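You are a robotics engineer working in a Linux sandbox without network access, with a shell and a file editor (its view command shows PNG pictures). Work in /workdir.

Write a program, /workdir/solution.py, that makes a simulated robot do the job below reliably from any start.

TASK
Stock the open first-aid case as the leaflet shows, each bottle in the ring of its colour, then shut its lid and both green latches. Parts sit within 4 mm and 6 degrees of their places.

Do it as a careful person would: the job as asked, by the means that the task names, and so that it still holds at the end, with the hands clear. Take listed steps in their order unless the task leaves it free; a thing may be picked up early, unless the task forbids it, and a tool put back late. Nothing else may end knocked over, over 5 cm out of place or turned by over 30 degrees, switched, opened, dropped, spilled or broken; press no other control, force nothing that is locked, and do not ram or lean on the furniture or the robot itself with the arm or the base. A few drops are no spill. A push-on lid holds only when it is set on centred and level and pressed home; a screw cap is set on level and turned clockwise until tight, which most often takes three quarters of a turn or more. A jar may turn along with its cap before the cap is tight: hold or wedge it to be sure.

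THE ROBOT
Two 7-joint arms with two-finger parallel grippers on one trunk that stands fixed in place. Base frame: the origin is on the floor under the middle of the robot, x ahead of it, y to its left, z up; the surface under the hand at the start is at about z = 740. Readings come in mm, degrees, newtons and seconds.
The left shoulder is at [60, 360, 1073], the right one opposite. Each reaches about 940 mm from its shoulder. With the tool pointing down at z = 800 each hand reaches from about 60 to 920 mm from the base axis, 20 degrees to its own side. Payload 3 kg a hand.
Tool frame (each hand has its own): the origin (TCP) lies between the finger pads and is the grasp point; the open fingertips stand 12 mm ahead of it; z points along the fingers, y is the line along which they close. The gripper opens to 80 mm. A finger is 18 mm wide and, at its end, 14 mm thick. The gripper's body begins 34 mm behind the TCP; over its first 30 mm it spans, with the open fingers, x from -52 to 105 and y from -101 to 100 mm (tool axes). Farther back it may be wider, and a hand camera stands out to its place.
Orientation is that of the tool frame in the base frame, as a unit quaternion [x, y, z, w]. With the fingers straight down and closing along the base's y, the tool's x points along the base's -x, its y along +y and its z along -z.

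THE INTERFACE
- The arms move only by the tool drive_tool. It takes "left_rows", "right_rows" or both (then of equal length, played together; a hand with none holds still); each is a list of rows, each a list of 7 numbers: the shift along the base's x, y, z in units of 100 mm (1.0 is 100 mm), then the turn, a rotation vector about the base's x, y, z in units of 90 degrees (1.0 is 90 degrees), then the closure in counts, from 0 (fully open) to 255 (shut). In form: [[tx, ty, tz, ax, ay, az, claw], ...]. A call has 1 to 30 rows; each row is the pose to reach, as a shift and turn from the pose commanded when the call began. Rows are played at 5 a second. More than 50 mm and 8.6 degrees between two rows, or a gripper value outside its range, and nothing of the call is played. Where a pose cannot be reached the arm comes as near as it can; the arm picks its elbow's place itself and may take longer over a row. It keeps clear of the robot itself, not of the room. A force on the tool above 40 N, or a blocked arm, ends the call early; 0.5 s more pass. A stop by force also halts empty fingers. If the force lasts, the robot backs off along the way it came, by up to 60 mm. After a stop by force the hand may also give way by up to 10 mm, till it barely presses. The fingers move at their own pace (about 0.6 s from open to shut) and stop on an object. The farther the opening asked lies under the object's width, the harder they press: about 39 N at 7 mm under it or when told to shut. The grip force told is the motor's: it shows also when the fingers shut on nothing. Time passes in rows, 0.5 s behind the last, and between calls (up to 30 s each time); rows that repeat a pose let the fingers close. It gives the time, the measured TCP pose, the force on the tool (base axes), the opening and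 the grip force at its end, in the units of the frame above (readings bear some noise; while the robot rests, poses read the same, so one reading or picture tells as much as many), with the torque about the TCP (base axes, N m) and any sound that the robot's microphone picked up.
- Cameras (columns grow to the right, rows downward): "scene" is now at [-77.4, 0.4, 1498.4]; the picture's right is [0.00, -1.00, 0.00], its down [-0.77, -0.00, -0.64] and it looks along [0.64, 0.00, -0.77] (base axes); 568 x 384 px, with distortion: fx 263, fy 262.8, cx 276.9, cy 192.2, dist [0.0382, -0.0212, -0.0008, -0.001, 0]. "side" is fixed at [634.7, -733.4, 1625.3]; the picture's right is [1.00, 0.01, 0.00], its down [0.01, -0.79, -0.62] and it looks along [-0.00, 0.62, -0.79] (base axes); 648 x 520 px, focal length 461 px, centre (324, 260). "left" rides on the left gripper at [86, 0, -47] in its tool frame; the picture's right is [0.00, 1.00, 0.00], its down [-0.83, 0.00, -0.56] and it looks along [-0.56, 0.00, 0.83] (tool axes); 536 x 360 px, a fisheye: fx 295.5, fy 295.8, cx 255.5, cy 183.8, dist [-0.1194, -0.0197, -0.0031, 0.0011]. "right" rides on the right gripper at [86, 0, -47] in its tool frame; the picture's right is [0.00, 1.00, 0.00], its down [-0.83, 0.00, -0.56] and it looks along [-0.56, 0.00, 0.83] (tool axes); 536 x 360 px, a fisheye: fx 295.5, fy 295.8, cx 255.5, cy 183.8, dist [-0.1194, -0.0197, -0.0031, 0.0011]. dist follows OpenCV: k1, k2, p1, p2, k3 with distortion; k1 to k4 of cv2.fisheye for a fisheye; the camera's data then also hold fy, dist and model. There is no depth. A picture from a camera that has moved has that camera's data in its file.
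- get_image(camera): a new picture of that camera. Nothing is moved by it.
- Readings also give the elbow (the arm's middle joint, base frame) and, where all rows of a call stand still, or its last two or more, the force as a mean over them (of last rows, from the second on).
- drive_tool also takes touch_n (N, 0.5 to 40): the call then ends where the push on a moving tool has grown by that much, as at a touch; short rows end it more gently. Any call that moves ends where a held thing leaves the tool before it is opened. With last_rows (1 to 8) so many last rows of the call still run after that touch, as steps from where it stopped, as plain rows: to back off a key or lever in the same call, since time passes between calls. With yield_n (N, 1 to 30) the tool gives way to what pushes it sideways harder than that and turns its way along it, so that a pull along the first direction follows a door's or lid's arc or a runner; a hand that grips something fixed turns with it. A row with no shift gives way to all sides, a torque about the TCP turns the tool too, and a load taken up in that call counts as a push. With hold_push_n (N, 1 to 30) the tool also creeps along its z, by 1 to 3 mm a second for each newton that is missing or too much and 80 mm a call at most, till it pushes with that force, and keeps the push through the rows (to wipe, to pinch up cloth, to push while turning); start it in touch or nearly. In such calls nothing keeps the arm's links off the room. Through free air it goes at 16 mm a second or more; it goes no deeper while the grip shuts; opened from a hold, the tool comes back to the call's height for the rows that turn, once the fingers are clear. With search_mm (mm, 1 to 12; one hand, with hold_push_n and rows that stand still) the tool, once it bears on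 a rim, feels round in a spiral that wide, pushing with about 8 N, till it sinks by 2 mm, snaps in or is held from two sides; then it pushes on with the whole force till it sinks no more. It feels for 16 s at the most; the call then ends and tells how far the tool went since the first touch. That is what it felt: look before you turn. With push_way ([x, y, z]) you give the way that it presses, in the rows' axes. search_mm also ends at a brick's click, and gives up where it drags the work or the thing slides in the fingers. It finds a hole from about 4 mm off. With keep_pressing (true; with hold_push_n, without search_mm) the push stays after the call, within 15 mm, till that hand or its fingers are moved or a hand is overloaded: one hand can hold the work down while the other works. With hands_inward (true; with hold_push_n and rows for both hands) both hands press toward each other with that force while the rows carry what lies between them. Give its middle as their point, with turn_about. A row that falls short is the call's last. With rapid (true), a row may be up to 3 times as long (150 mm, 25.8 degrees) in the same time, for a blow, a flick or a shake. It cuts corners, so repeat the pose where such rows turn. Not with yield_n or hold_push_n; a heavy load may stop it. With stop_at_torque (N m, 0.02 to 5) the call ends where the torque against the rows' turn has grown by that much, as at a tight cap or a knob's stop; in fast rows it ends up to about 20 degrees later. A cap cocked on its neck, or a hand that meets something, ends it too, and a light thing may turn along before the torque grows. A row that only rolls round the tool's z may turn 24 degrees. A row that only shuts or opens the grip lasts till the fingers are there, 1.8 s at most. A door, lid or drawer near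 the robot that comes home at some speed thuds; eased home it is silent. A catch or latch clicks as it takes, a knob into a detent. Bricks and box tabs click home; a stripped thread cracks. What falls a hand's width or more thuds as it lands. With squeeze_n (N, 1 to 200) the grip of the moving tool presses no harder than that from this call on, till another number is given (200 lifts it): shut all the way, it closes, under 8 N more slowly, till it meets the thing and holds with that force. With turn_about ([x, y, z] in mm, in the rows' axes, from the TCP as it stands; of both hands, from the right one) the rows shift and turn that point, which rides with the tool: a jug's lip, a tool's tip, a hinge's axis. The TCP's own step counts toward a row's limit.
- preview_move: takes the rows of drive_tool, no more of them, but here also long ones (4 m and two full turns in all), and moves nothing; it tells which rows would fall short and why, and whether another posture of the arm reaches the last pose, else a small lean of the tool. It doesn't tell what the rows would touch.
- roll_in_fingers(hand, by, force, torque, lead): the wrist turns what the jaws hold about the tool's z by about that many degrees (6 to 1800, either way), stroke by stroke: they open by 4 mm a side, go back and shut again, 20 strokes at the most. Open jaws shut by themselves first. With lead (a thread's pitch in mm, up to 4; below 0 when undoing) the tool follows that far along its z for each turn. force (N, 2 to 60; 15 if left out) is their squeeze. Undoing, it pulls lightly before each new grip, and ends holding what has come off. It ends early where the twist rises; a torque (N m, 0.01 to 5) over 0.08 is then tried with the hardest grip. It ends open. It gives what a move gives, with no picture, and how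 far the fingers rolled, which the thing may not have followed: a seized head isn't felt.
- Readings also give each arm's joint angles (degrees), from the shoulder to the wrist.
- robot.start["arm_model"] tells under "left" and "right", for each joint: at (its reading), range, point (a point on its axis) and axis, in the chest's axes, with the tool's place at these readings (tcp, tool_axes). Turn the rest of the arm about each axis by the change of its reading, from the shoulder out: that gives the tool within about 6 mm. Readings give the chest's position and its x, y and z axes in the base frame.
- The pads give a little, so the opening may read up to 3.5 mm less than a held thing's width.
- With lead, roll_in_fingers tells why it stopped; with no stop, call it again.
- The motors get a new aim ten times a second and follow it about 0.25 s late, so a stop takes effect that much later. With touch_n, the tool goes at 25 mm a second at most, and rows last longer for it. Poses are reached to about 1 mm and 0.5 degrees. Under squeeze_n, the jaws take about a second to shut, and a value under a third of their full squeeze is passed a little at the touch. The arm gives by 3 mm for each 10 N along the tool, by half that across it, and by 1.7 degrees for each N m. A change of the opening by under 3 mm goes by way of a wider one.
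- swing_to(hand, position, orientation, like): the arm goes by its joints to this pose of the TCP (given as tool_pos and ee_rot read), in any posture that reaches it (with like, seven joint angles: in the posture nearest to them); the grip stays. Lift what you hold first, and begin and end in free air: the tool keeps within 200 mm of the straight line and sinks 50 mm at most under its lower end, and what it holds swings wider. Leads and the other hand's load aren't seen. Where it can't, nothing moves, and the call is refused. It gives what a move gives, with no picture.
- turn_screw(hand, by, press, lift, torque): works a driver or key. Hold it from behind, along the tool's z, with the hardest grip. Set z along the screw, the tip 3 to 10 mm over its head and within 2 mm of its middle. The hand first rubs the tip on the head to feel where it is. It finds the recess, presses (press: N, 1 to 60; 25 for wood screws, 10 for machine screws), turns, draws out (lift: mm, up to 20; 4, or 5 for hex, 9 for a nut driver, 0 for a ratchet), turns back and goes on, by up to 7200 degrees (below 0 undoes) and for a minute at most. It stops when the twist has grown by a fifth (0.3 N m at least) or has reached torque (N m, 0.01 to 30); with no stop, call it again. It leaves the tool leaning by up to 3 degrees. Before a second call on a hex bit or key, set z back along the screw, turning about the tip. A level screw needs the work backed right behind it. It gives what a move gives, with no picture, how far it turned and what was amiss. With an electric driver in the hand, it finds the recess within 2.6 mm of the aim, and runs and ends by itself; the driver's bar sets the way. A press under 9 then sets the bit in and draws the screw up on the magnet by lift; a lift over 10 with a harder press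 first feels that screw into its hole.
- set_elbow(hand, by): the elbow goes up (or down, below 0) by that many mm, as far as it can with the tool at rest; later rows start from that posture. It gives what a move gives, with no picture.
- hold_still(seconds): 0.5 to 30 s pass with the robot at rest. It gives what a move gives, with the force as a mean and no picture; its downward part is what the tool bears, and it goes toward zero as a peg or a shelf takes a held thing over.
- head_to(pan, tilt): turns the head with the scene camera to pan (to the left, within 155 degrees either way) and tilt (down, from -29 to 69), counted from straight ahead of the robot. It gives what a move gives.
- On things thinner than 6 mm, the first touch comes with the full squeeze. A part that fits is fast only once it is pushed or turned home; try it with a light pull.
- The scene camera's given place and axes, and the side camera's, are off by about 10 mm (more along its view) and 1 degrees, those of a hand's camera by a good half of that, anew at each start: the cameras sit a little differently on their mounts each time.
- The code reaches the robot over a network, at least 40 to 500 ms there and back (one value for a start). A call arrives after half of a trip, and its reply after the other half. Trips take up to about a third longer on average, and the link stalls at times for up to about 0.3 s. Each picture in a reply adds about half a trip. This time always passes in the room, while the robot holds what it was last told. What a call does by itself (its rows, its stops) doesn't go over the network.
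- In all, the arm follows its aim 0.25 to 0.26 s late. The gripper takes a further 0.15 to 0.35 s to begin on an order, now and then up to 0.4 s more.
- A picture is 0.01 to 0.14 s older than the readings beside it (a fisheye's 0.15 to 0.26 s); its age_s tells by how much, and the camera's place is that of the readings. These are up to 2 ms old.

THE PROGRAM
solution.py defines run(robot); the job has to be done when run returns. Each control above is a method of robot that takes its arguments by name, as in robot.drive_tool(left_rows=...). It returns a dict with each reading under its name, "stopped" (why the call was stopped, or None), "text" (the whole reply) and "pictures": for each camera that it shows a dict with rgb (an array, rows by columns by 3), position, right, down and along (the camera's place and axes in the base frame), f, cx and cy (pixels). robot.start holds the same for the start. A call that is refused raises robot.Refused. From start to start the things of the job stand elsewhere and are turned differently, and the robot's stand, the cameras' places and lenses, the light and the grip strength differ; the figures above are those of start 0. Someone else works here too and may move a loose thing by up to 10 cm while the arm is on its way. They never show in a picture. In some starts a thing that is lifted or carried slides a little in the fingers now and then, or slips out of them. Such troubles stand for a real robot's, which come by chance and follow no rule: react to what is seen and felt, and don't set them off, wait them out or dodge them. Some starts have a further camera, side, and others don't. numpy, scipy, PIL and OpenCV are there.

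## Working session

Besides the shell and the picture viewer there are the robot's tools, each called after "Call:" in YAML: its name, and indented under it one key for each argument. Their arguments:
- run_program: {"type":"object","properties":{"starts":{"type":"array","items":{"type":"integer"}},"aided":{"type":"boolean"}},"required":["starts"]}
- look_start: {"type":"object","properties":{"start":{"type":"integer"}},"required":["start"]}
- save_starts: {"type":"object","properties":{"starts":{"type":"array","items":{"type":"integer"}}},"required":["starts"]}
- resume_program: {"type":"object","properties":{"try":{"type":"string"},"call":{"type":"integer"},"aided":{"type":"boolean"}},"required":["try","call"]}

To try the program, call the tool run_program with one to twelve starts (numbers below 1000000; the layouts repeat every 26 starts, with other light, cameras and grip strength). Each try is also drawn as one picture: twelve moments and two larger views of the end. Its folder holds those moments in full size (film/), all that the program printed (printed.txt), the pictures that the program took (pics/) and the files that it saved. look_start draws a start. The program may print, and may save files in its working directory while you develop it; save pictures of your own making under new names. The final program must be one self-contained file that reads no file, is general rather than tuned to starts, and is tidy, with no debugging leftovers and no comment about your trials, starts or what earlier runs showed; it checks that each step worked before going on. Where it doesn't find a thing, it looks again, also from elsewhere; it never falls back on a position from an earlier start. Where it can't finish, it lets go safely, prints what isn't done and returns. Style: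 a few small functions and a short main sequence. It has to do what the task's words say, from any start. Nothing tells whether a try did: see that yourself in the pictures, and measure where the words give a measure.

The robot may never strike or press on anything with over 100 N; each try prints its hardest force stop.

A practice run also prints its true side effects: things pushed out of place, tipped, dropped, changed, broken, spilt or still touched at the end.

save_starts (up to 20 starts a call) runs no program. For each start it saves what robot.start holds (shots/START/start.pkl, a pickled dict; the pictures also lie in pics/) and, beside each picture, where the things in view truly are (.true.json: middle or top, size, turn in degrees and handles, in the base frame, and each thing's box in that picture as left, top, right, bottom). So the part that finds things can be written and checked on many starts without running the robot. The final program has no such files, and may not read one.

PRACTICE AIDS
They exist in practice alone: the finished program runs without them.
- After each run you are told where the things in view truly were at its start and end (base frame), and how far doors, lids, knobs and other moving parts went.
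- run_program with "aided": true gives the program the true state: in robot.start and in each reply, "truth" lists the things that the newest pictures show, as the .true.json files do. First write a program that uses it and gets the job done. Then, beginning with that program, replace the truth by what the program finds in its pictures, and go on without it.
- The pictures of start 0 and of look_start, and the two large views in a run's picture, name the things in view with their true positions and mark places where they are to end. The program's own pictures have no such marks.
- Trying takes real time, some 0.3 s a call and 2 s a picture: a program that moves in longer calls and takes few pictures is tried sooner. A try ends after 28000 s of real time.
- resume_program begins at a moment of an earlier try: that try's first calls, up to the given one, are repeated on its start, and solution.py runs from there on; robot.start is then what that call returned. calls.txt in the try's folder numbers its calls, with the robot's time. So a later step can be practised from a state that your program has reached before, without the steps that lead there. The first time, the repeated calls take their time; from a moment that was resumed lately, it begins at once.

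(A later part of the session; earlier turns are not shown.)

```bash
cd /workdir && wc src/*.py && cat src/a_geometry.py src/b_parts.py
```

```text
   69   234  1753 src/a_geometry.py
  255  1865 14149 src/b_parts.py
   87   558  4544 src/c_kin.py
  177  1031  8592 src/d_arm.py
  165  1075  9357 src/e_view.py
  108   745  6340 src/f_find.py
  154   899  6958 src/g_plan.py
  211  1239 10242 src/h_world.py
 1226  7646 61935 total
"""Stocks the first-aid case as its leaflet shows, then shuts the lid and both latches.

Lengths are in mm, angles in degrees and forces in N. A pose is a 4 x 4 matrix.
"""
from copy import copy
from itertools import product

import cv2
import numpy as np
from numpy.linalg import inv, norm
from scipy.spatial import cKDTree
from scipy.spatial.transform import Rotation

TABLE = 740.0
UP = np.array([0.0, 0.0, 1.0])


class Trouble(Exception):
    """A step did not work."""


# ---------------------------------------------------------------- poses

def shift(x=0.0, y=0.0, z=0.0):
    pose = np.eye(4)
    pose[:3, 3] = x, y, z
    return pose


def turn(x=0.0, y=0.0, z=0.0):
    pose = np.eye(4)
    pose[:3, :3] = cv2.Rodrigues(np.radians([x, y, z]))[0]
    return pose


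def moved(pose, points):
    return np.asarray(points, float) @ pose[:3, :3].T + pose[:3, 3]


def nudged(pose, step):
    """The pose shifted by step[:3] and turned on the spot by step[3:], both in the outer frame."""
    out = turn(*step[3:]) @ pose
    out[:3, 3] = pose[:3, 3] + step[:3]
    return out


def step_to(start, end):
    """The step that nudges one pose into another."""
    spin = Rotation.from_matrix(end[:3, :3] @ start[:3, :3].T).as_rotvec(degrees=True)
    return np.r_[end[:3, 3] - start[:3, 3], spin]


def yaw_of(pose):
    return np.degrees(np.arctan2(pose[1, 0], pose[0, 0]))


def angle(a, b):
    return np.degrees(np.arccos(np.clip(np.dot(a, b) / norm(a) / norm(b), -1, 1)))


def unit(vectors):
    return vectors / (norm(vectors, axis=-1, keepdims=True) + 1e-12)


def downward(yaw=0.0, pitch=0.0):
    """Fingers down, with the hand camera looking toward yaw and the fingers pitched that way."""
    return turn(z=yaw) @ turn(y=180 - pitch)


# ---------------------------------------------------------------- the parts

def block(colour, x, y, heights, half_x, half_y, corner=0.0, wall=0.0):
    """An upright prism with a rounded rectangle as its outline, hollow if it has a wall."""
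    return colour, (x, y, *heights, half_x, half_y, corner, wall)


def disc(colour, x, y, heights, radius, wall=0.0):
    return block(colour, x, y, heights, radius, radius, radius, wall)


def outline(half_x, half_y, corner, spacing):
    """Evenly spaced points round a rounded rectangle, and the outward normals there."""
    corner, points, normals = max(corner, 0), [], []
    centres = np.array([(1, 1), (-1, 1), (-1, -1), (1, -1), (1, 1)]) * [half_x - corner, half_y - corner]
    for quarter in range(4):
        for bend, length in ((1, corner * np.pi / 2), (0, norm(centres[quarter + 1] - centres[quarter]))):
            count = int(length / spacing + 0.9)
            shares = (np.arange(count) + 0.5) / max(count, 1)
            heading = (quarter + shares ** bend) * np.pi / 2
            normals.append(np.c_[np.cos(heading), np.sin(heading)])
            points.append(centres[quarter] + corner * normals[-1]
                          + np.outer(shares * (1 - bend), centres[quarter + 1] - centres[quarter]))
    return np.vstack(points), np.vstack(normals)


def spread(low, high, spacing):
    return np.linspace(low, high, int(np.ceil((high - low) / spacing)) + 1)


def at_heights(points, directions, heights):
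    """Rows of a point and a direction, repeated at each height."""
    directions = np.broadcast_to(directions, (len(points), 3))
    return np.vstack([np.c_[points, np.full(len(points), height), directions] for height in heights])


class Shape:
    """A rigid body made of upright prisms, with points on its skin and on its edges."""

    def __init__(self, *pieces, spacing=4.0):
        self.pieces = np.array([piece for _, piece in pieces], float)
        skins, rims, colours, self.flanks = [], [], [], []
        for colour, (x, y, low, high, half_x, half_y, corner, wall) in pieces:
            for inset, way in ((0, 1), (wall, -1))[:1 + (wall > 0)]:
                points, out = outline(half_x - inset, half_y - inset, corner - inset, spacing)
                points, out = points + (x, y), np.c_[out * way, np.zeros(len(out))]
                skins.append(at_heights(points, out, spread(low, high, spacing)))
                rims.append(at_heights(points, np.cross(out, UP), (low, high)))
            for inset in np.arange(1, wall or min(half_x, half_y), spacing):
                points = outline(half_x - inset, half_y - inset, corner - inset, spacing)[0] + (x, y)
                skins += [at_heights(points, UP, [high]), at_heights(points, -UP, [low])]
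            colours += [colour] * (sum(map(len, skins)) - len(colours))
            if high - low > 9:
                self.flanks.append((outline(half_x, half_y, corner, 0.5)[0] + (x, y), spread(low + 2, high - 2, spacing)))
        skin, normals = np.hsplit(np.vstack(skins), 2)
        bare = self.distance(skin + normals * 0.1) > 0
        self.skin, self.normals, self.colours = skin[bare], normals[bare], np.array(colours)[bare]
        rims = np.vstack(rims)
        self.rims = np.delete(rims, cKDTree(rims[:, :3]).query_pairs(0.45, output_type="ndarray")[:, 0], axis=0)
        self.middle = (self.skin.min(0) + self.skin.max(0)) / 2
        self.size = np.ptp(self.skin, axis=0)

    def distance(self, points):
        """How far points are from the shape; negative inside."""
        x, y, low, high, half_x, half_y, corner, wall = self.pieces.T
        beyond = np.array([abs(points[:, :1] - x) - half_x, abs(points[:, 1:2] - y) - half_y]) + corner
        flat = norm(np.maximum(beyond, 0), axis=0) + np.minimum(beyond.max(0), 0) - corner
        beyond = np.array([np.where(wall > 0, np.maximum(flat, -flat - wall), flat),
                           np.maximum(low - points[:, 2:], points[:, 2:] - high)])
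        return (norm(np.maximum(beyond, 0), axis=0) + np.minimum(beyond.max(0), 0)).min(1)

    def edges(self, eye):
        """Points on the rims and on the outlines seen from the eye, and the directions of the edges there."""
        rows = [self.rims]
        for points, heights in self.flanks:
            bearings = (points - eye[:2]) @ [1, 1j]
            bearings = np.angle(bearings / bearings.mean())
            rows.append(at_heights(points[[bearings.argmin(), bearings.argmax()]], UP, heights))
        return np.hsplit(np.vstack(rows), 2)

    def hides(self, eye, points):
        """Which of the points the shape hides from the eye."""
        hidden, rays, radius = np.zeros(len(points), bool), unit(points - eye) + 1e-9, norm(self.size) / 2
        near = norm(np.cross(rays, self.middle - eye), axis=1) < radius
        if near.any():
            rays, depths = rays[near].T[..., None], norm(points[near] - eye, axis=1)[:, None]
            x, y, low, high, half_x, half_y, corner, wall = self.pieces.T
            flat = np.hypot(rays[0], rays[1])
            closest = ((x - eye[0]) * rays[0] + (y - eye[1]) * rays[1]) / flat
            aside = (x - eye[0]) ** 2 + (y - eye[1]) ** 2 - closest ** 2
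            middles = np.array([(x - eye[0]) / rays[0], (y - eye[1]) / rays[1], closest / flat])
            spans = []
            for inset in (0.05, wall - 0.05):
                chord = np.sqrt(np.maximum((np.hypot(half_x - corner, half_y - corner) + corner - inset) ** 2 - aside, 0))
                halves = np.array([(half_x - inset) / abs(rays[0]), (half_y - inset) / abs(rays[1]), chord / flat])
                spans += [(middles - halves).max(0), (middles + halves).min(0)]
            levels = (low - eye[2]) / rays[2], (high - eye[2]) / rays[2]
            enter = np.maximum(np.maximum(spans[0], np.minimum(*levels)), 0)
            enter = np.where((wall > 0) & (enter > spans[2]) & (enter < spans[3]), spans[3], enter)
            hidden[near] = (np.minimum(np.minimum(spans[1], np.maximum(*levels)), depths - 0.5) > enter).any(1)
        return hidden


def bottle_shape(colour, radius, height):
    shape = Shape(disc(colour, 0, 0, (0.8, height - 34), radius), disc("white", 0, 0, (height - 20, height), 13),
                  disc(colour, 0, 0, (height - 34, height - 26), radius / 2 + 5.5))
    shape.rims = shape.rims[abs(shape.rims[:, 2] - height + 30) > 5]
    return shape


def roll_shape(colour):
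    return Shape(disc(colour, 0, 0, (0.3, 24.3), 18, 3), disc("plain", 0, 0, (0.2, 24.4), 15, 1.7),
                 *[disc("white", 0, 0, ends, 15, 1.7) for ends in ((0, 0.2), (24.4, 24.6))], spacing=3)


SIDES = (-1, 1)
RINGS = {"brown": (-26.7, -26, 20), "blue": (26.7, 26, 20), "yellow": (21.3, -51, 25.1), "white": (-21.3, 51, 25.1)}
CASE = Shape(
    block("white", 0, 0, (0, 75), 138.5, 83.25, 10, 2.8), block("white", 0, 0, (0, 3), 136.5, 81.25, 8),
    *[block("white", x + 3.5 * side, 78 * end, (3, top), 1.5, 3) for x, top in ((-52, 45), (34, 69))
      for side in SIDES for end in SIDES],
    *[block("white", x, 78 * end, (3, 45), 2.5, 3) for x in (-123.5, 16.5) for end in SIDES],
    *[block("white", 80 * side, -85.5, (64, 73), 20, 2.8) for side in SIDES],
    *[block("white", 80 * side, 88, (70, 79), 17.5, 5.5) for side in SIDES])
LID = Shape(block("plain", 0, -90, (0, 59), 138.5, 83.25, 10, 2), block("plain", 0, -90, (57, 59), 138.5, 83.25, 10),
            block("green", 0, -90, (59, 83), 46, 4), spacing=6)
LID_RIM = Shape(block("green", 0, -90, (0, 1.5), 138.5, 83.25, 10, 2))
LATCH = Shape(block("green", 0, 0, (-40, 3), 22.5, 2), block("green", 0, 3.5, (-34, -31), 22.5, 3))
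CARRIER = Shape(block("mint", 0, 0, (0, 3), 47, 79, 6), disc("mint", 0, 0, (3, 87), 7),
                *[disc(colour, x, y, (3, 23), radius, 2.75) for colour, (x, y, radius) in RINGS.items()])
TRAY = Shape(
    block("mint", 0, 0, (3.5, 21), 81, 79, 7, 1.8), block("mint", 0, 0, (0, 3.5), 79.5, 77.5, 6),
    disc("mint", 14, 0, (3.5, 63), 7), disc("mint", 53, 0, (3.5, 16), 22.5, 3),
    *[disc("mint", 53, 50 * end, (3.5, 46), 12.5) for end in SIDES],
    *[block("mint", x + 16.2 * side, 0, (3.5, 16), 1.2, 40) for x in (-56, -16) for side in SIDES],
    *[block("mint", x, 65.5 * end, (3.5, 16), 10, 1.2) for x in (-56, -16) for end in SIDES])
RACK_PIECES = [block("plain", 0, 0, (0, 6), 50, 39.5), *[block("plain", 0, y, (6, 20), 50, 3) for y in (-30, -20, 20, 30)]]
RACK = Shape(*RACK_PIECES)
FULL_RACK = Shape(*RACK_PIECES, block("green", 0, -25, (6, 48), 79, 1.5), block("green", 0, 25, (6, 74), 79, 1.5))
BANDAGE = Shape(disc("plain", 0, 0, (0.2, 47.8), 18.5), *[disc("beige", 0, 0, ends, 18.5) for ends in ((0, 0.2), (47.8, 48))])
GAUZE = Shape(*[disc(colour, 0, 0, (low, high), 14) for colour, low, high in (
    ("white", -61, -55), ("blue", -55, -43.5), ("white", -43.5, 43.5), ("blue", 43.5, 55), ("white", 55, 61))])
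CARTON = Shape(block("teal", 0, 0, (0, 39.9), 26, 71), block("white", 0, 8, (39.9, 40.1), 26, 16.5),
               block("yellow", 0, -63.75, (39.9, 40.1), 26, 7.25))
WIPES = Shape(block("blue", 0, 0, (0, 28.7), 26, 61, 4), block("white", 0, 0, (28.7, 28.9), 20.3, 45.3))


class Part:
    """A thing, with the pose where it was last seen. It moves along with its base, if it has one."""

    def __init__(self, name, shape, offset=None, base=None):
        self.name, self.shape, self.offset, self.base = name, shape, offset, base

    @property
    def pose(self):
        return self.offset if self.base is None else self.base.pose @ self.offset

    @pose.setter
    def pose(self, pose):
        self.offset = pose if self.base is None else inv(self.base.pose) @ pose

    @property
    def centred(self):
        return self.pose @ shift(*self.shape.middle)

    @property
    def middle(self):
        return self.centred[:3, 3]

    def put_on(self, base):
        self.base, self.pose = base, self.pose

    def nudge(self, step):
        self.pose = nudged(self.centred, step) @ shift(*-self.shape.middle)

    def hides(self, eye, points):
        inward = inv(self.pose)
        return self.shape.hides(moved(inward, eye), moved(inward, points))


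ONE_WAY = [np.eye(4)]
TWO_WAYS = [np.eye(4), turn(z=180)]
ROUND = [turn(z=yaw) for yaw in range(0, 360, 15)]
PITCHES = (0, 12, -12, 24, -24, 35, -35, 45, -45)


class Item(Part):
    """A thing to stock. It belongs at a seat in its host, and looks the same when turned by any of its twins.
    A grip is a cost and a tool pose in the item's frame. Where the fingers have no room at the seat,
    it may be let go up to drop mm higher and leeway mm along the host's x."""

    def __init__(self, name, shape, host, seat, twins, width, holds, lies=ONE_WAY, drop=0, leeway=0.0):
        super().__init__(name, shape)
        self.host, self.seat, self.twins, self.width, self.lies = host, seat, twins, width, lies
        self.drop, self.leeway, self.lost = drop, leeway, True
        self.round = len(twins) >= len(ROUND)
        self.grips = sorted([(cost + (pitch / 15) ** 2, hold @ turn(y=-pitch)) for cost, hold in holds for pitch in PITCHES],
                            key=lambda grip: grip[0])

    def miss(self):
        """How far the item is from its seat, in mm and in degrees."""
        seat = self.host.pose @ self.seat
        if self.round:
            tilt = min(angle((seat @ twin)[:3, 2], self.pose[:3, 2]) for twin in self.twins)
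        else:
            tilt = min(norm(step_to(seat @ twin, self.pose)[3:]) for twin in self.twins)
        return norm(moved(seat, self.shape.middle) - self.middle), tilt


def either_end(height):
    return ROUND + [shift(z=height) @ turn(x=180) @ twin for twin in ROUND]


def on_side(radius, height):
    return shift(z=radius) @ turn(x=90) @ shift(z=-height / 2)


def stock_list(case):
    """The things to stock, in the leaflet's order."""
    def divider(name, x, height):
        holds = [(abs(along) / 12, shift(along, 0, height - 2) @ downward()) for along in (0, 25, -25, 50, -50)]
        return Item(name, Shape(block("green", 0, 0, (0, height), 79, 1.5)), case, shift(x, 0, 3) @ turn(z=90),
                    TWO_WAYS, 3, holds, [on_side(1.5, height)], drop=6)

    def pack(name, shape, x, leeway):
        holds = [(abs(along) / 8, shift(0, along, shape.size[2] + 1) @ downward(90)) for along in (0, 20, -20)]
        return Item(name, shape, case, shift(x, 0, 3), TWO_WAYS, 52, holds, drop=36, leeway=leeway)

    def holder(name, shape, seat, x, height):
        return Item(name, shape, case, seat, ONE_WAY, 14, [(0, shift(x, 0, height) @ twin @ downward()) for twin in ROUND])

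    def bottle(name, colour, radius, height):
        return Item(name + " bottle", bottle_shape(colour, radius, height), carrier, shift(*RINGS[colour][:2], 3), ROUND,
                    26, [(0, shift(z=height - 8) @ downward())], ONE_WAY + [on_side(radius, height)])

    def gauze(x):
        holds = [(abs(along) / 8, turn(x=-90) @ shift(0, along, 5) @ downward(90)) for along in (0, 20, -20)]
        return Item("gauze bandage", GAUZE, tray, shift(x, 0, 3.5) @ on_side(14, 0), either_end(0), 28, holds,
                    [on_side(14, 0)], drop=24, leeway=3.0)

    def roll(name, shape, y, z, grip_height, drop):
        width, _, height = shape.size
        return Item(name + " roll", shape, tray, shift(53, y, z), either_end(height), width,
                    [(0, shift(z=grip_height) @ downward())], ONE_WAY + [on_side(width / 2, height)], drop=drop)

    carrier = holder("bottle carrier", CARRIER, shift(87.5, 0, 3), 0, 74)
    tray = holder("tray", TRAY, shift(-53.5, 0, 45), 14, 52)
    return [divider("low divider", -52, 42), divider("tall divider", 34, 68),
            pack("syrup carton", CARTON, -95, 2.0), pack("wipes pack", WIPES, -9, -1.5), carrier,
            bottle("iodine", "brown", 16.5, 88), bottle("saline", "blue", 16.5, 96),
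            bottle("lotion", "yellow", 21.5, 98), bottle("spirit", "white", 21.5, 116), tray, gauze(-56), gauze(-16),
            *[roll(colour, roll_shape(colour), y, z, 20, drop) for colour, y in (("blue", 50), ("pink", -50))
              for z, drop in ((3.5, 26), (28.1, 6))], roll("beige", BANDAGE, 0, 3.5, 41, 4)]
```

```bash
cd /workdir && cat src/c_kin.py src/d_arm.py
```

```text
# ---------------------------------------------------------------- the arms' geometry

LINKS = [(0, 0, 0), (0, 0, -90), (0, 316, 90), (82.5, 0, 90), (-82.5, 384, -90), (0, 0, 90), (88, 0, 90)]
LINK_POSES = [turn(x=twist) @ shift(length, 0, offset) for length, offset, twist in LINKS]
FLANGE_TO_TOOL = shift(z=207) @ turn(z=180)


def joint_pose(index, radians):
    """The poses of a link in the frame of the one before, for an array of joint angles."""
    spin = np.tile(np.eye(4), (len(radians), 1, 1))
    spin[:, 0, 0] = spin[:, 1, 1] = np.cos(radians)
    spin[:, 1, 0], spin[:, 0, 1] = np.sin(radians), -np.sin(radians)
    return LINK_POSES[index] @ spin


class Chain:
    """Forward and inverse kinematics of one arm. A posture is seven angles as the robot reads them."""

    def __init__(self, start, side):
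        model = start["arm_model"][side]
        mirror = 1 if side == "right" else -1
        self.signs = np.array([mirror, 1, mirror, -1, mirror, -1, mirror])
        self.zeros = np.array([0, 0, 0, 0, 0, 180, 0])
        self.shoulder = np.add(start["chest position"], model["point"][0]).round()
        self.low, self.high = np.array(model["range"]).T

    def frames(self, postures):
        """The poses of the seven links and the tool, for each posture."""
        radians = np.radians(np.atleast_2d(postures) * self.signs + self.zeros)
        poses = [shift(*self.shoulder)]
        for index in range(7):
            poses.append(poses[-1] @ joint_pose(index, radians[:, index]))
        return np.stack(poses[1:] + [poses[-1] @ FLANGE_TO_TOOL], axis=1)

    def tool(self, posture):
        return self.frames(posture)[0, -1]

    def slack(self, postures):
        """How far the joint nearest to its end is from it."""
        return np.minimum(postures - self.low, self.high - postures).min(axis=-1)

    def postures(self, pose):
        """Postures that reach a tool pose, sampled along the last joint."""
        roll = np.radians(np.tile(np.arange(self.low[6], self.high[6], 4.0), 2) * self.signs[6])
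        wrist = pose @ inv(FLANGE_TO_TOOL) @ inv(joint_pose(6, roll))
        back = (inv(wrist) @ np.r_[self.shoulder, 1])[:, :3]
        upper, fore = np.hypot(316, 82.5), np.hypot(384, 82.5)
        with np.errstate(invalid="ignore"):
            bend = np.arccos(((back ** 2).sum(1) - upper ** 2 - fore ** 2) / (2 * upper * fore))
            elbow = -bend - np.arctan2(82.5, 316) - np.arctan2(82.5, 384)
            across = 82.5 - 82.5 * np.cos(elbow) - 316 * np.sin(elbow)
            along = 82.5 * np.sin(elbow) - 316 * np.cos(elbow) - 384
            twist = np.arcsin(back[:, 2] / across)
        twist[len(twist) // 2:] = np.pi - twist[len(twist) // 2:]
        nod = np.arctan2(along, across * np.cos(twist)) - np.arctan2(back[:, 1], back[:, 0])
        lower = joint_pose(3, elbow) @ joint_pose(4, twist) @ joint_pose(5, nod)
        top = wrist[:, :3, :3] @ lower[:, :3, :3].transpose(0, 2, 1)
        first = np.c_[np.arctan2(top[:, 1, 2], top[:, 0, 2]), np.arccos(np.clip(top[:, 2, 2], -1, 1)),
                      np.arctan2(top[:, 2, 1], -top[:, 2, 0]), elbow, twist, nod, roll]
        second = first * [1, -1, 1, 1, 1, 1, 1] + [np.pi, 0, np.pi, 0, 0, 0, 0]
        found = (np.degrees(np.r_[first, second]) - self.zeros) * self.signs
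        found = (found[np.isfinite(found).all(1)] - self.low) % 360 + self.low
        return found[self.slack(found) > 3]

    def follow(self, posture, goal):
        """The postures that the arm passes when the tool is driven straight to a pose, or None."""
        start = self.tool(posture)
        whole = step_to(start, goal)
        count = int(max(norm(whole[:3]) / 12, norm(whole[3:]) / 4)) + 1
        path = [np.array(posture, float)]
        for share in np.arange(1, count + 1) / count:
            posture, aim = path[-1], nudged(start, whole * share)
            for _ in range(8):
                frames = self.frames(posture)[0]
                miss = step_to(frames[-1], aim)
                if norm(miss) < 0.3:
                    break
                axes = frames[:7, :3, 2] * self.signs[:, None]
                levers = np.cross(axes, frames[-1, :3, 3] - frames[:7, :3, 3]) / 1000
                change = np.linalg.pinv(np.c_[levers, axes].T) @ np.r_[np.degrees(miss[:3] / 1000), miss[3:]]
                posture = posture + change / max(1, abs(change).max() / 8)
            if norm(miss) > 0.5 or self.slack(posture) < 1.5:
                return None
            path.append(posture)


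# ---------------------------------------------------------------- moving an arm

CAMERA = shift(85.8, 0, -47.25) @ turn(y=-34.21) @ turn(z=90)
LINK_BALLS = np.array([                       # link, centre, radius; for the right arm
    (2, 0, 0, -200, 62), (2, 0, 0, -90, 62), (3, 0, 0, 55, 64), (3, 0, 0, -55, 64), (3, -82, 90, 0, 62),
    (4, 0, 0, -235, 58), (4, 0, 25, -180, 56), (4, 0, 70, -135, 46), (4, 0, 88, -88, 42),
    (4, 0, 85, -42, 48), (4, 0, 72, 0, 56), (5, 0, 0, -17, 53), (5, 0, 0, 17, 53), (5, 45, 0, 0, 52),
    (5, 88, 38, 0, 52), (6, 0, 0, 15, 48), (6, 0, 0, 70, 54)], float)
HAND_BALLS = [(7, 0, 62, -70, 62), (7, 0, -62, -70, 62), (7, 0, 0, -40, 68), (7, 90, 0, -62, 36)]
HAND_BOXES = np.array([                       # x, y and z ranges in the tool frame
    (-20, 20, -102, 102, -62, -34), (-26, 26, -104, 104, -118, -62), (-34, 34, -90, 90, -148, -108),
    (-52, -20, -17, 17, -82, -43), (20, 80, -6, 6, -100, -66)], float)
CAMERA_BOX = np.array((74, 112, -14, 14, -84, -47), float)
FINGER_BOXES = np.array([(-9, 9, 0, 14, -6, 12), (-9.5, 9.5, 4, 17.5, -11, -6), (-10, 10, 4, 22, -17, -11),
                         (-11, 11, 4, 26.5, -34, -17)])
AMPLE = 25.0


def box_distance(boxes, points):
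    """The least distance between any of the boxes and any of the points; negative inside."""
    if not len(boxes):
        return np.inf
    low, high = boxes[:, 0::2], boxes[:, 1::2]
    points = points[((points > low.min(0) - 30) & (points < high.max(0) + 30)).all(1)][:, None]
    if not len(points):
        return np.inf
    beyond = np.maximum(low - points, points - high)
    return (norm(np.maximum(beyond, 0), axis=2) + np.minimum(beyond.max(2), 0)).min()


def finger_boxes(opening):
    one = FINGER_BOXES + np.array([0, 0, 1, 1, 0, 0]) * opening / 2
    return np.r_[one, one[:, [0, 1, 3, 2, 4, 5]] * [1, 1, -1, -1, 1, 1]]


class Space:
    """The obstacles around one arm, as points. Room is the clearance, less a margin for the coarser parts."""

    def __init__(self, arm, points):
        self.arm, self.points = arm, np.r_[points, [(0, 0, 0)]]
        self.tree = cKDTree(self.points, balanced_tree=False)
        self.fingers = finger_boxes(arm.width)
        self.load = moved(arm.held.offset, arm.held.shape.skin[::3]) if arm.held else ()
        self.body = np.r_[HAND_BOXES, [CAMERA_BOX + np.repeat(arm.mount[:3, 3] - CAMERA[:3, 3], 2)]]
        self.others, self.other_radii = arm.other.balls(arm.other.posture)

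    def with_hand(self, opening, load=()):
        space = copy(self)
        space.fingers, space.load = finger_boxes(opening), load
        return space

    def load_room(self, pose):
        if not len(self.load):
            return AMPLE
        points = moved(pose, self.load)
        return min(self.tree.query(points, distance_upper_bound=AMPLE + 5)[0].min(), points[:, 2].min() - TABLE) - 4

    def hand_room(self, pose):
        near = moved(inv(pose), self.points[(abs(self.points - moved(pose, (10, 0, -60))) < 160).all(1)])
        room = min(AMPLE, self.load_room(pose))
        for boxes, margin in ((self.fingers, 0), (self.body, 2)):
            lowest = np.minimum(boxes[:, 0::2] * pose[2, :3], boxes[:, 1::2] * pose[2, :3]).sum(1).min() + pose[2, 3]
            room = min(room, box_distance(boxes, near) - margin, (lowest - TABLE - margin) * 2)
        return room

    def link_room(self, postures):
        centres, radii = self.arm.balls(postures)
        links = len(LINK_BALLS)
        gaps = self.tree.query(centres[:, :links], distance_upper_bound=100)[0]
        gaps = (np.minimum(gaps, centres[:, :links, 2] - TABLE) - radii[:links]).min(1)
        apart = norm(centres[:, :, None] - self.others[0], axis=3) - radii[:, None] - self.other_radii
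        return np.minimum(np.minimum(gaps - 6, apart.min((1, 2)) - 10), AMPLE)

    def room(self, postures, enough=0.0):
        """The least room along a path; the search ends early once it is under enough."""
        room = self.link_room(postures).min()
        for pose in self.arm.chain.frames(postures)[:, -1]:
            if room < enough:
                break
            room = min(room, self.hand_room(pose))
        return room


class Arm:
    """One arm with its gripper and camera."""

    def __init__(self, robot, side):
        self.robot, self.side, self.other = robot, side, None
        self.chain = Chain(robot.start, side)
        self.mirror = self.chain.signs[0]
        self.mount, self.white = CAMERA, None
        self.claw, self.held, self.clicks = 0.0, None, 0
        self.read(robot.start)
        self.aim = self.pose

    def read(self, reply):
        self.posture = np.array(reply[self.side + "_joint angles"], float)
        self.pose = shift(*reply[self.side + "_tool_pos"])
        self.pose[:3, :3] = Rotation.from_quat(reply[self.side + "_ee_rot"]).as_matrix()
        self.force = np.array(reply[self.side + "_ft_force"], float)
        self.width = reply[self.side + "_gripper_width"]

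    def note(self, reply):
        """Takes over a reply's readings and tells why the call was stopped, if it was."""
        self.read(reply)
        self.other.read(reply)
        self.clicks += sum(line.count("click") for line in reply["text"].splitlines() if line.startswith("heard"))
        return reply["stopped"]

    def balls(self, postures):
        """Spheres that cover the arm: their centres for each posture, and their radii."""
        balls = np.r_[LINK_BALLS, HAND_BALLS]
        balls[balls[:, 0] == 4, 2] *= self.mirror
        frames = self.chain.frames(postures)[:, balls[:, 0].astype(int)]
        return np.einsum("nbij,bj->nbi", frames[..., :3, :3], balls[:, 1:4]) + frames[..., :3, 3], balls[:, 4]

    def awkwardness(self, postures):
        """Grows with a low elbow, a folded wrist, a stretched arm and joints near their ends."""
        postures = np.atleast_2d(postures)
        first, _, third, elbow, twist, nod, _ = postures.T
        return ((abs(first) + abs(third)) / 60 + abs(twist) / 45 + np.maximum(20 - self.chain.slack(postures), 0) / 4
                + np.maximum(50 - elbow, 0) / 6 + np.maximum(nod - 125, 0) / 5)

    def drive(self, *goals, pace=30.0, rest=0, **options):
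        """Moves the tool in straight lines through poses, by pace mm a row. Tells why it stopped early."""
        poses, last = [], self.aim
        for goal in goals:
            step = step_to(last, goal)
            count = int(max(norm(step[:3]) / pace, norm(step[3:]) / min(7, pace * 0.6))) + 1
            poses += [nudged(last, step * share) for share in np.arange(1, count + 1) / count]
            last = goal
        poses += [last] * rest
        for first in range(0, len(poses), 30):
            batch = poses[first:first + 30]
            rows = [(step_to(self.aim, pose) / np.repeat([100, 90], 3)).tolist() + [self.claw] for pose in batch]
            stopped = self.note(self.robot.drive_tool(**{self.side + "_rows": rows}, **options))
            if stopped or norm(step_to(self.pose, batch[-1])) > 8:
                self.aim = self.pose
                return stopped or "the arm fell short"
            self.aim = batch[-1]
        return None

    def move(self, *goals, **options):
        """Like drive, for a way that should be free."""
        stopped = self.drive(*goals, **options)
        if stopped:
            raise Trouble(f"a move was stopped: {stopped}")

    def jaws(self, opening, squeeze=200):
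        self.claw = float(np.clip(255 * (1 - opening / 80), 0, 255))
        self.drive(rest=4, squeeze_n=squeeze)

    def swing(self, posture):
        pose = self.chain.tool(posture)
        try:
            stopped = self.note(self.robot.swing_to(
                hand=self.side, position=pose[:3, 3].tolist(), like=posture.tolist(),
                orientation=Rotation.from_matrix(pose[:3, :3]).as_quat().tolist()))
        except self.robot.Refused as refusal:
            raise Trouble(f"a swing was refused: {refusal}") from None
        self.aim = self.pose if stopped else pose
        if stopped:
            raise Trouble(f"a swing was stopped: {stopped}")

    def look(self):
        self.note(self.robot.hold_still(seconds=0.5))
        view = View(self.robot.get_image(camera=self.side)["pictures"][self.side], self)
        self.pose = view.tool
        return view

    def looking(self, target, yaw, dip, distance):
        """The tool pose from which the camera looks at a point, toward yaw and down by dip."""
        pose = downward(yaw, 55.8 - dip)
        pose[:3, 3] = target - moved(pose @ self.mount, (0, 0, distance))
        return pose
```

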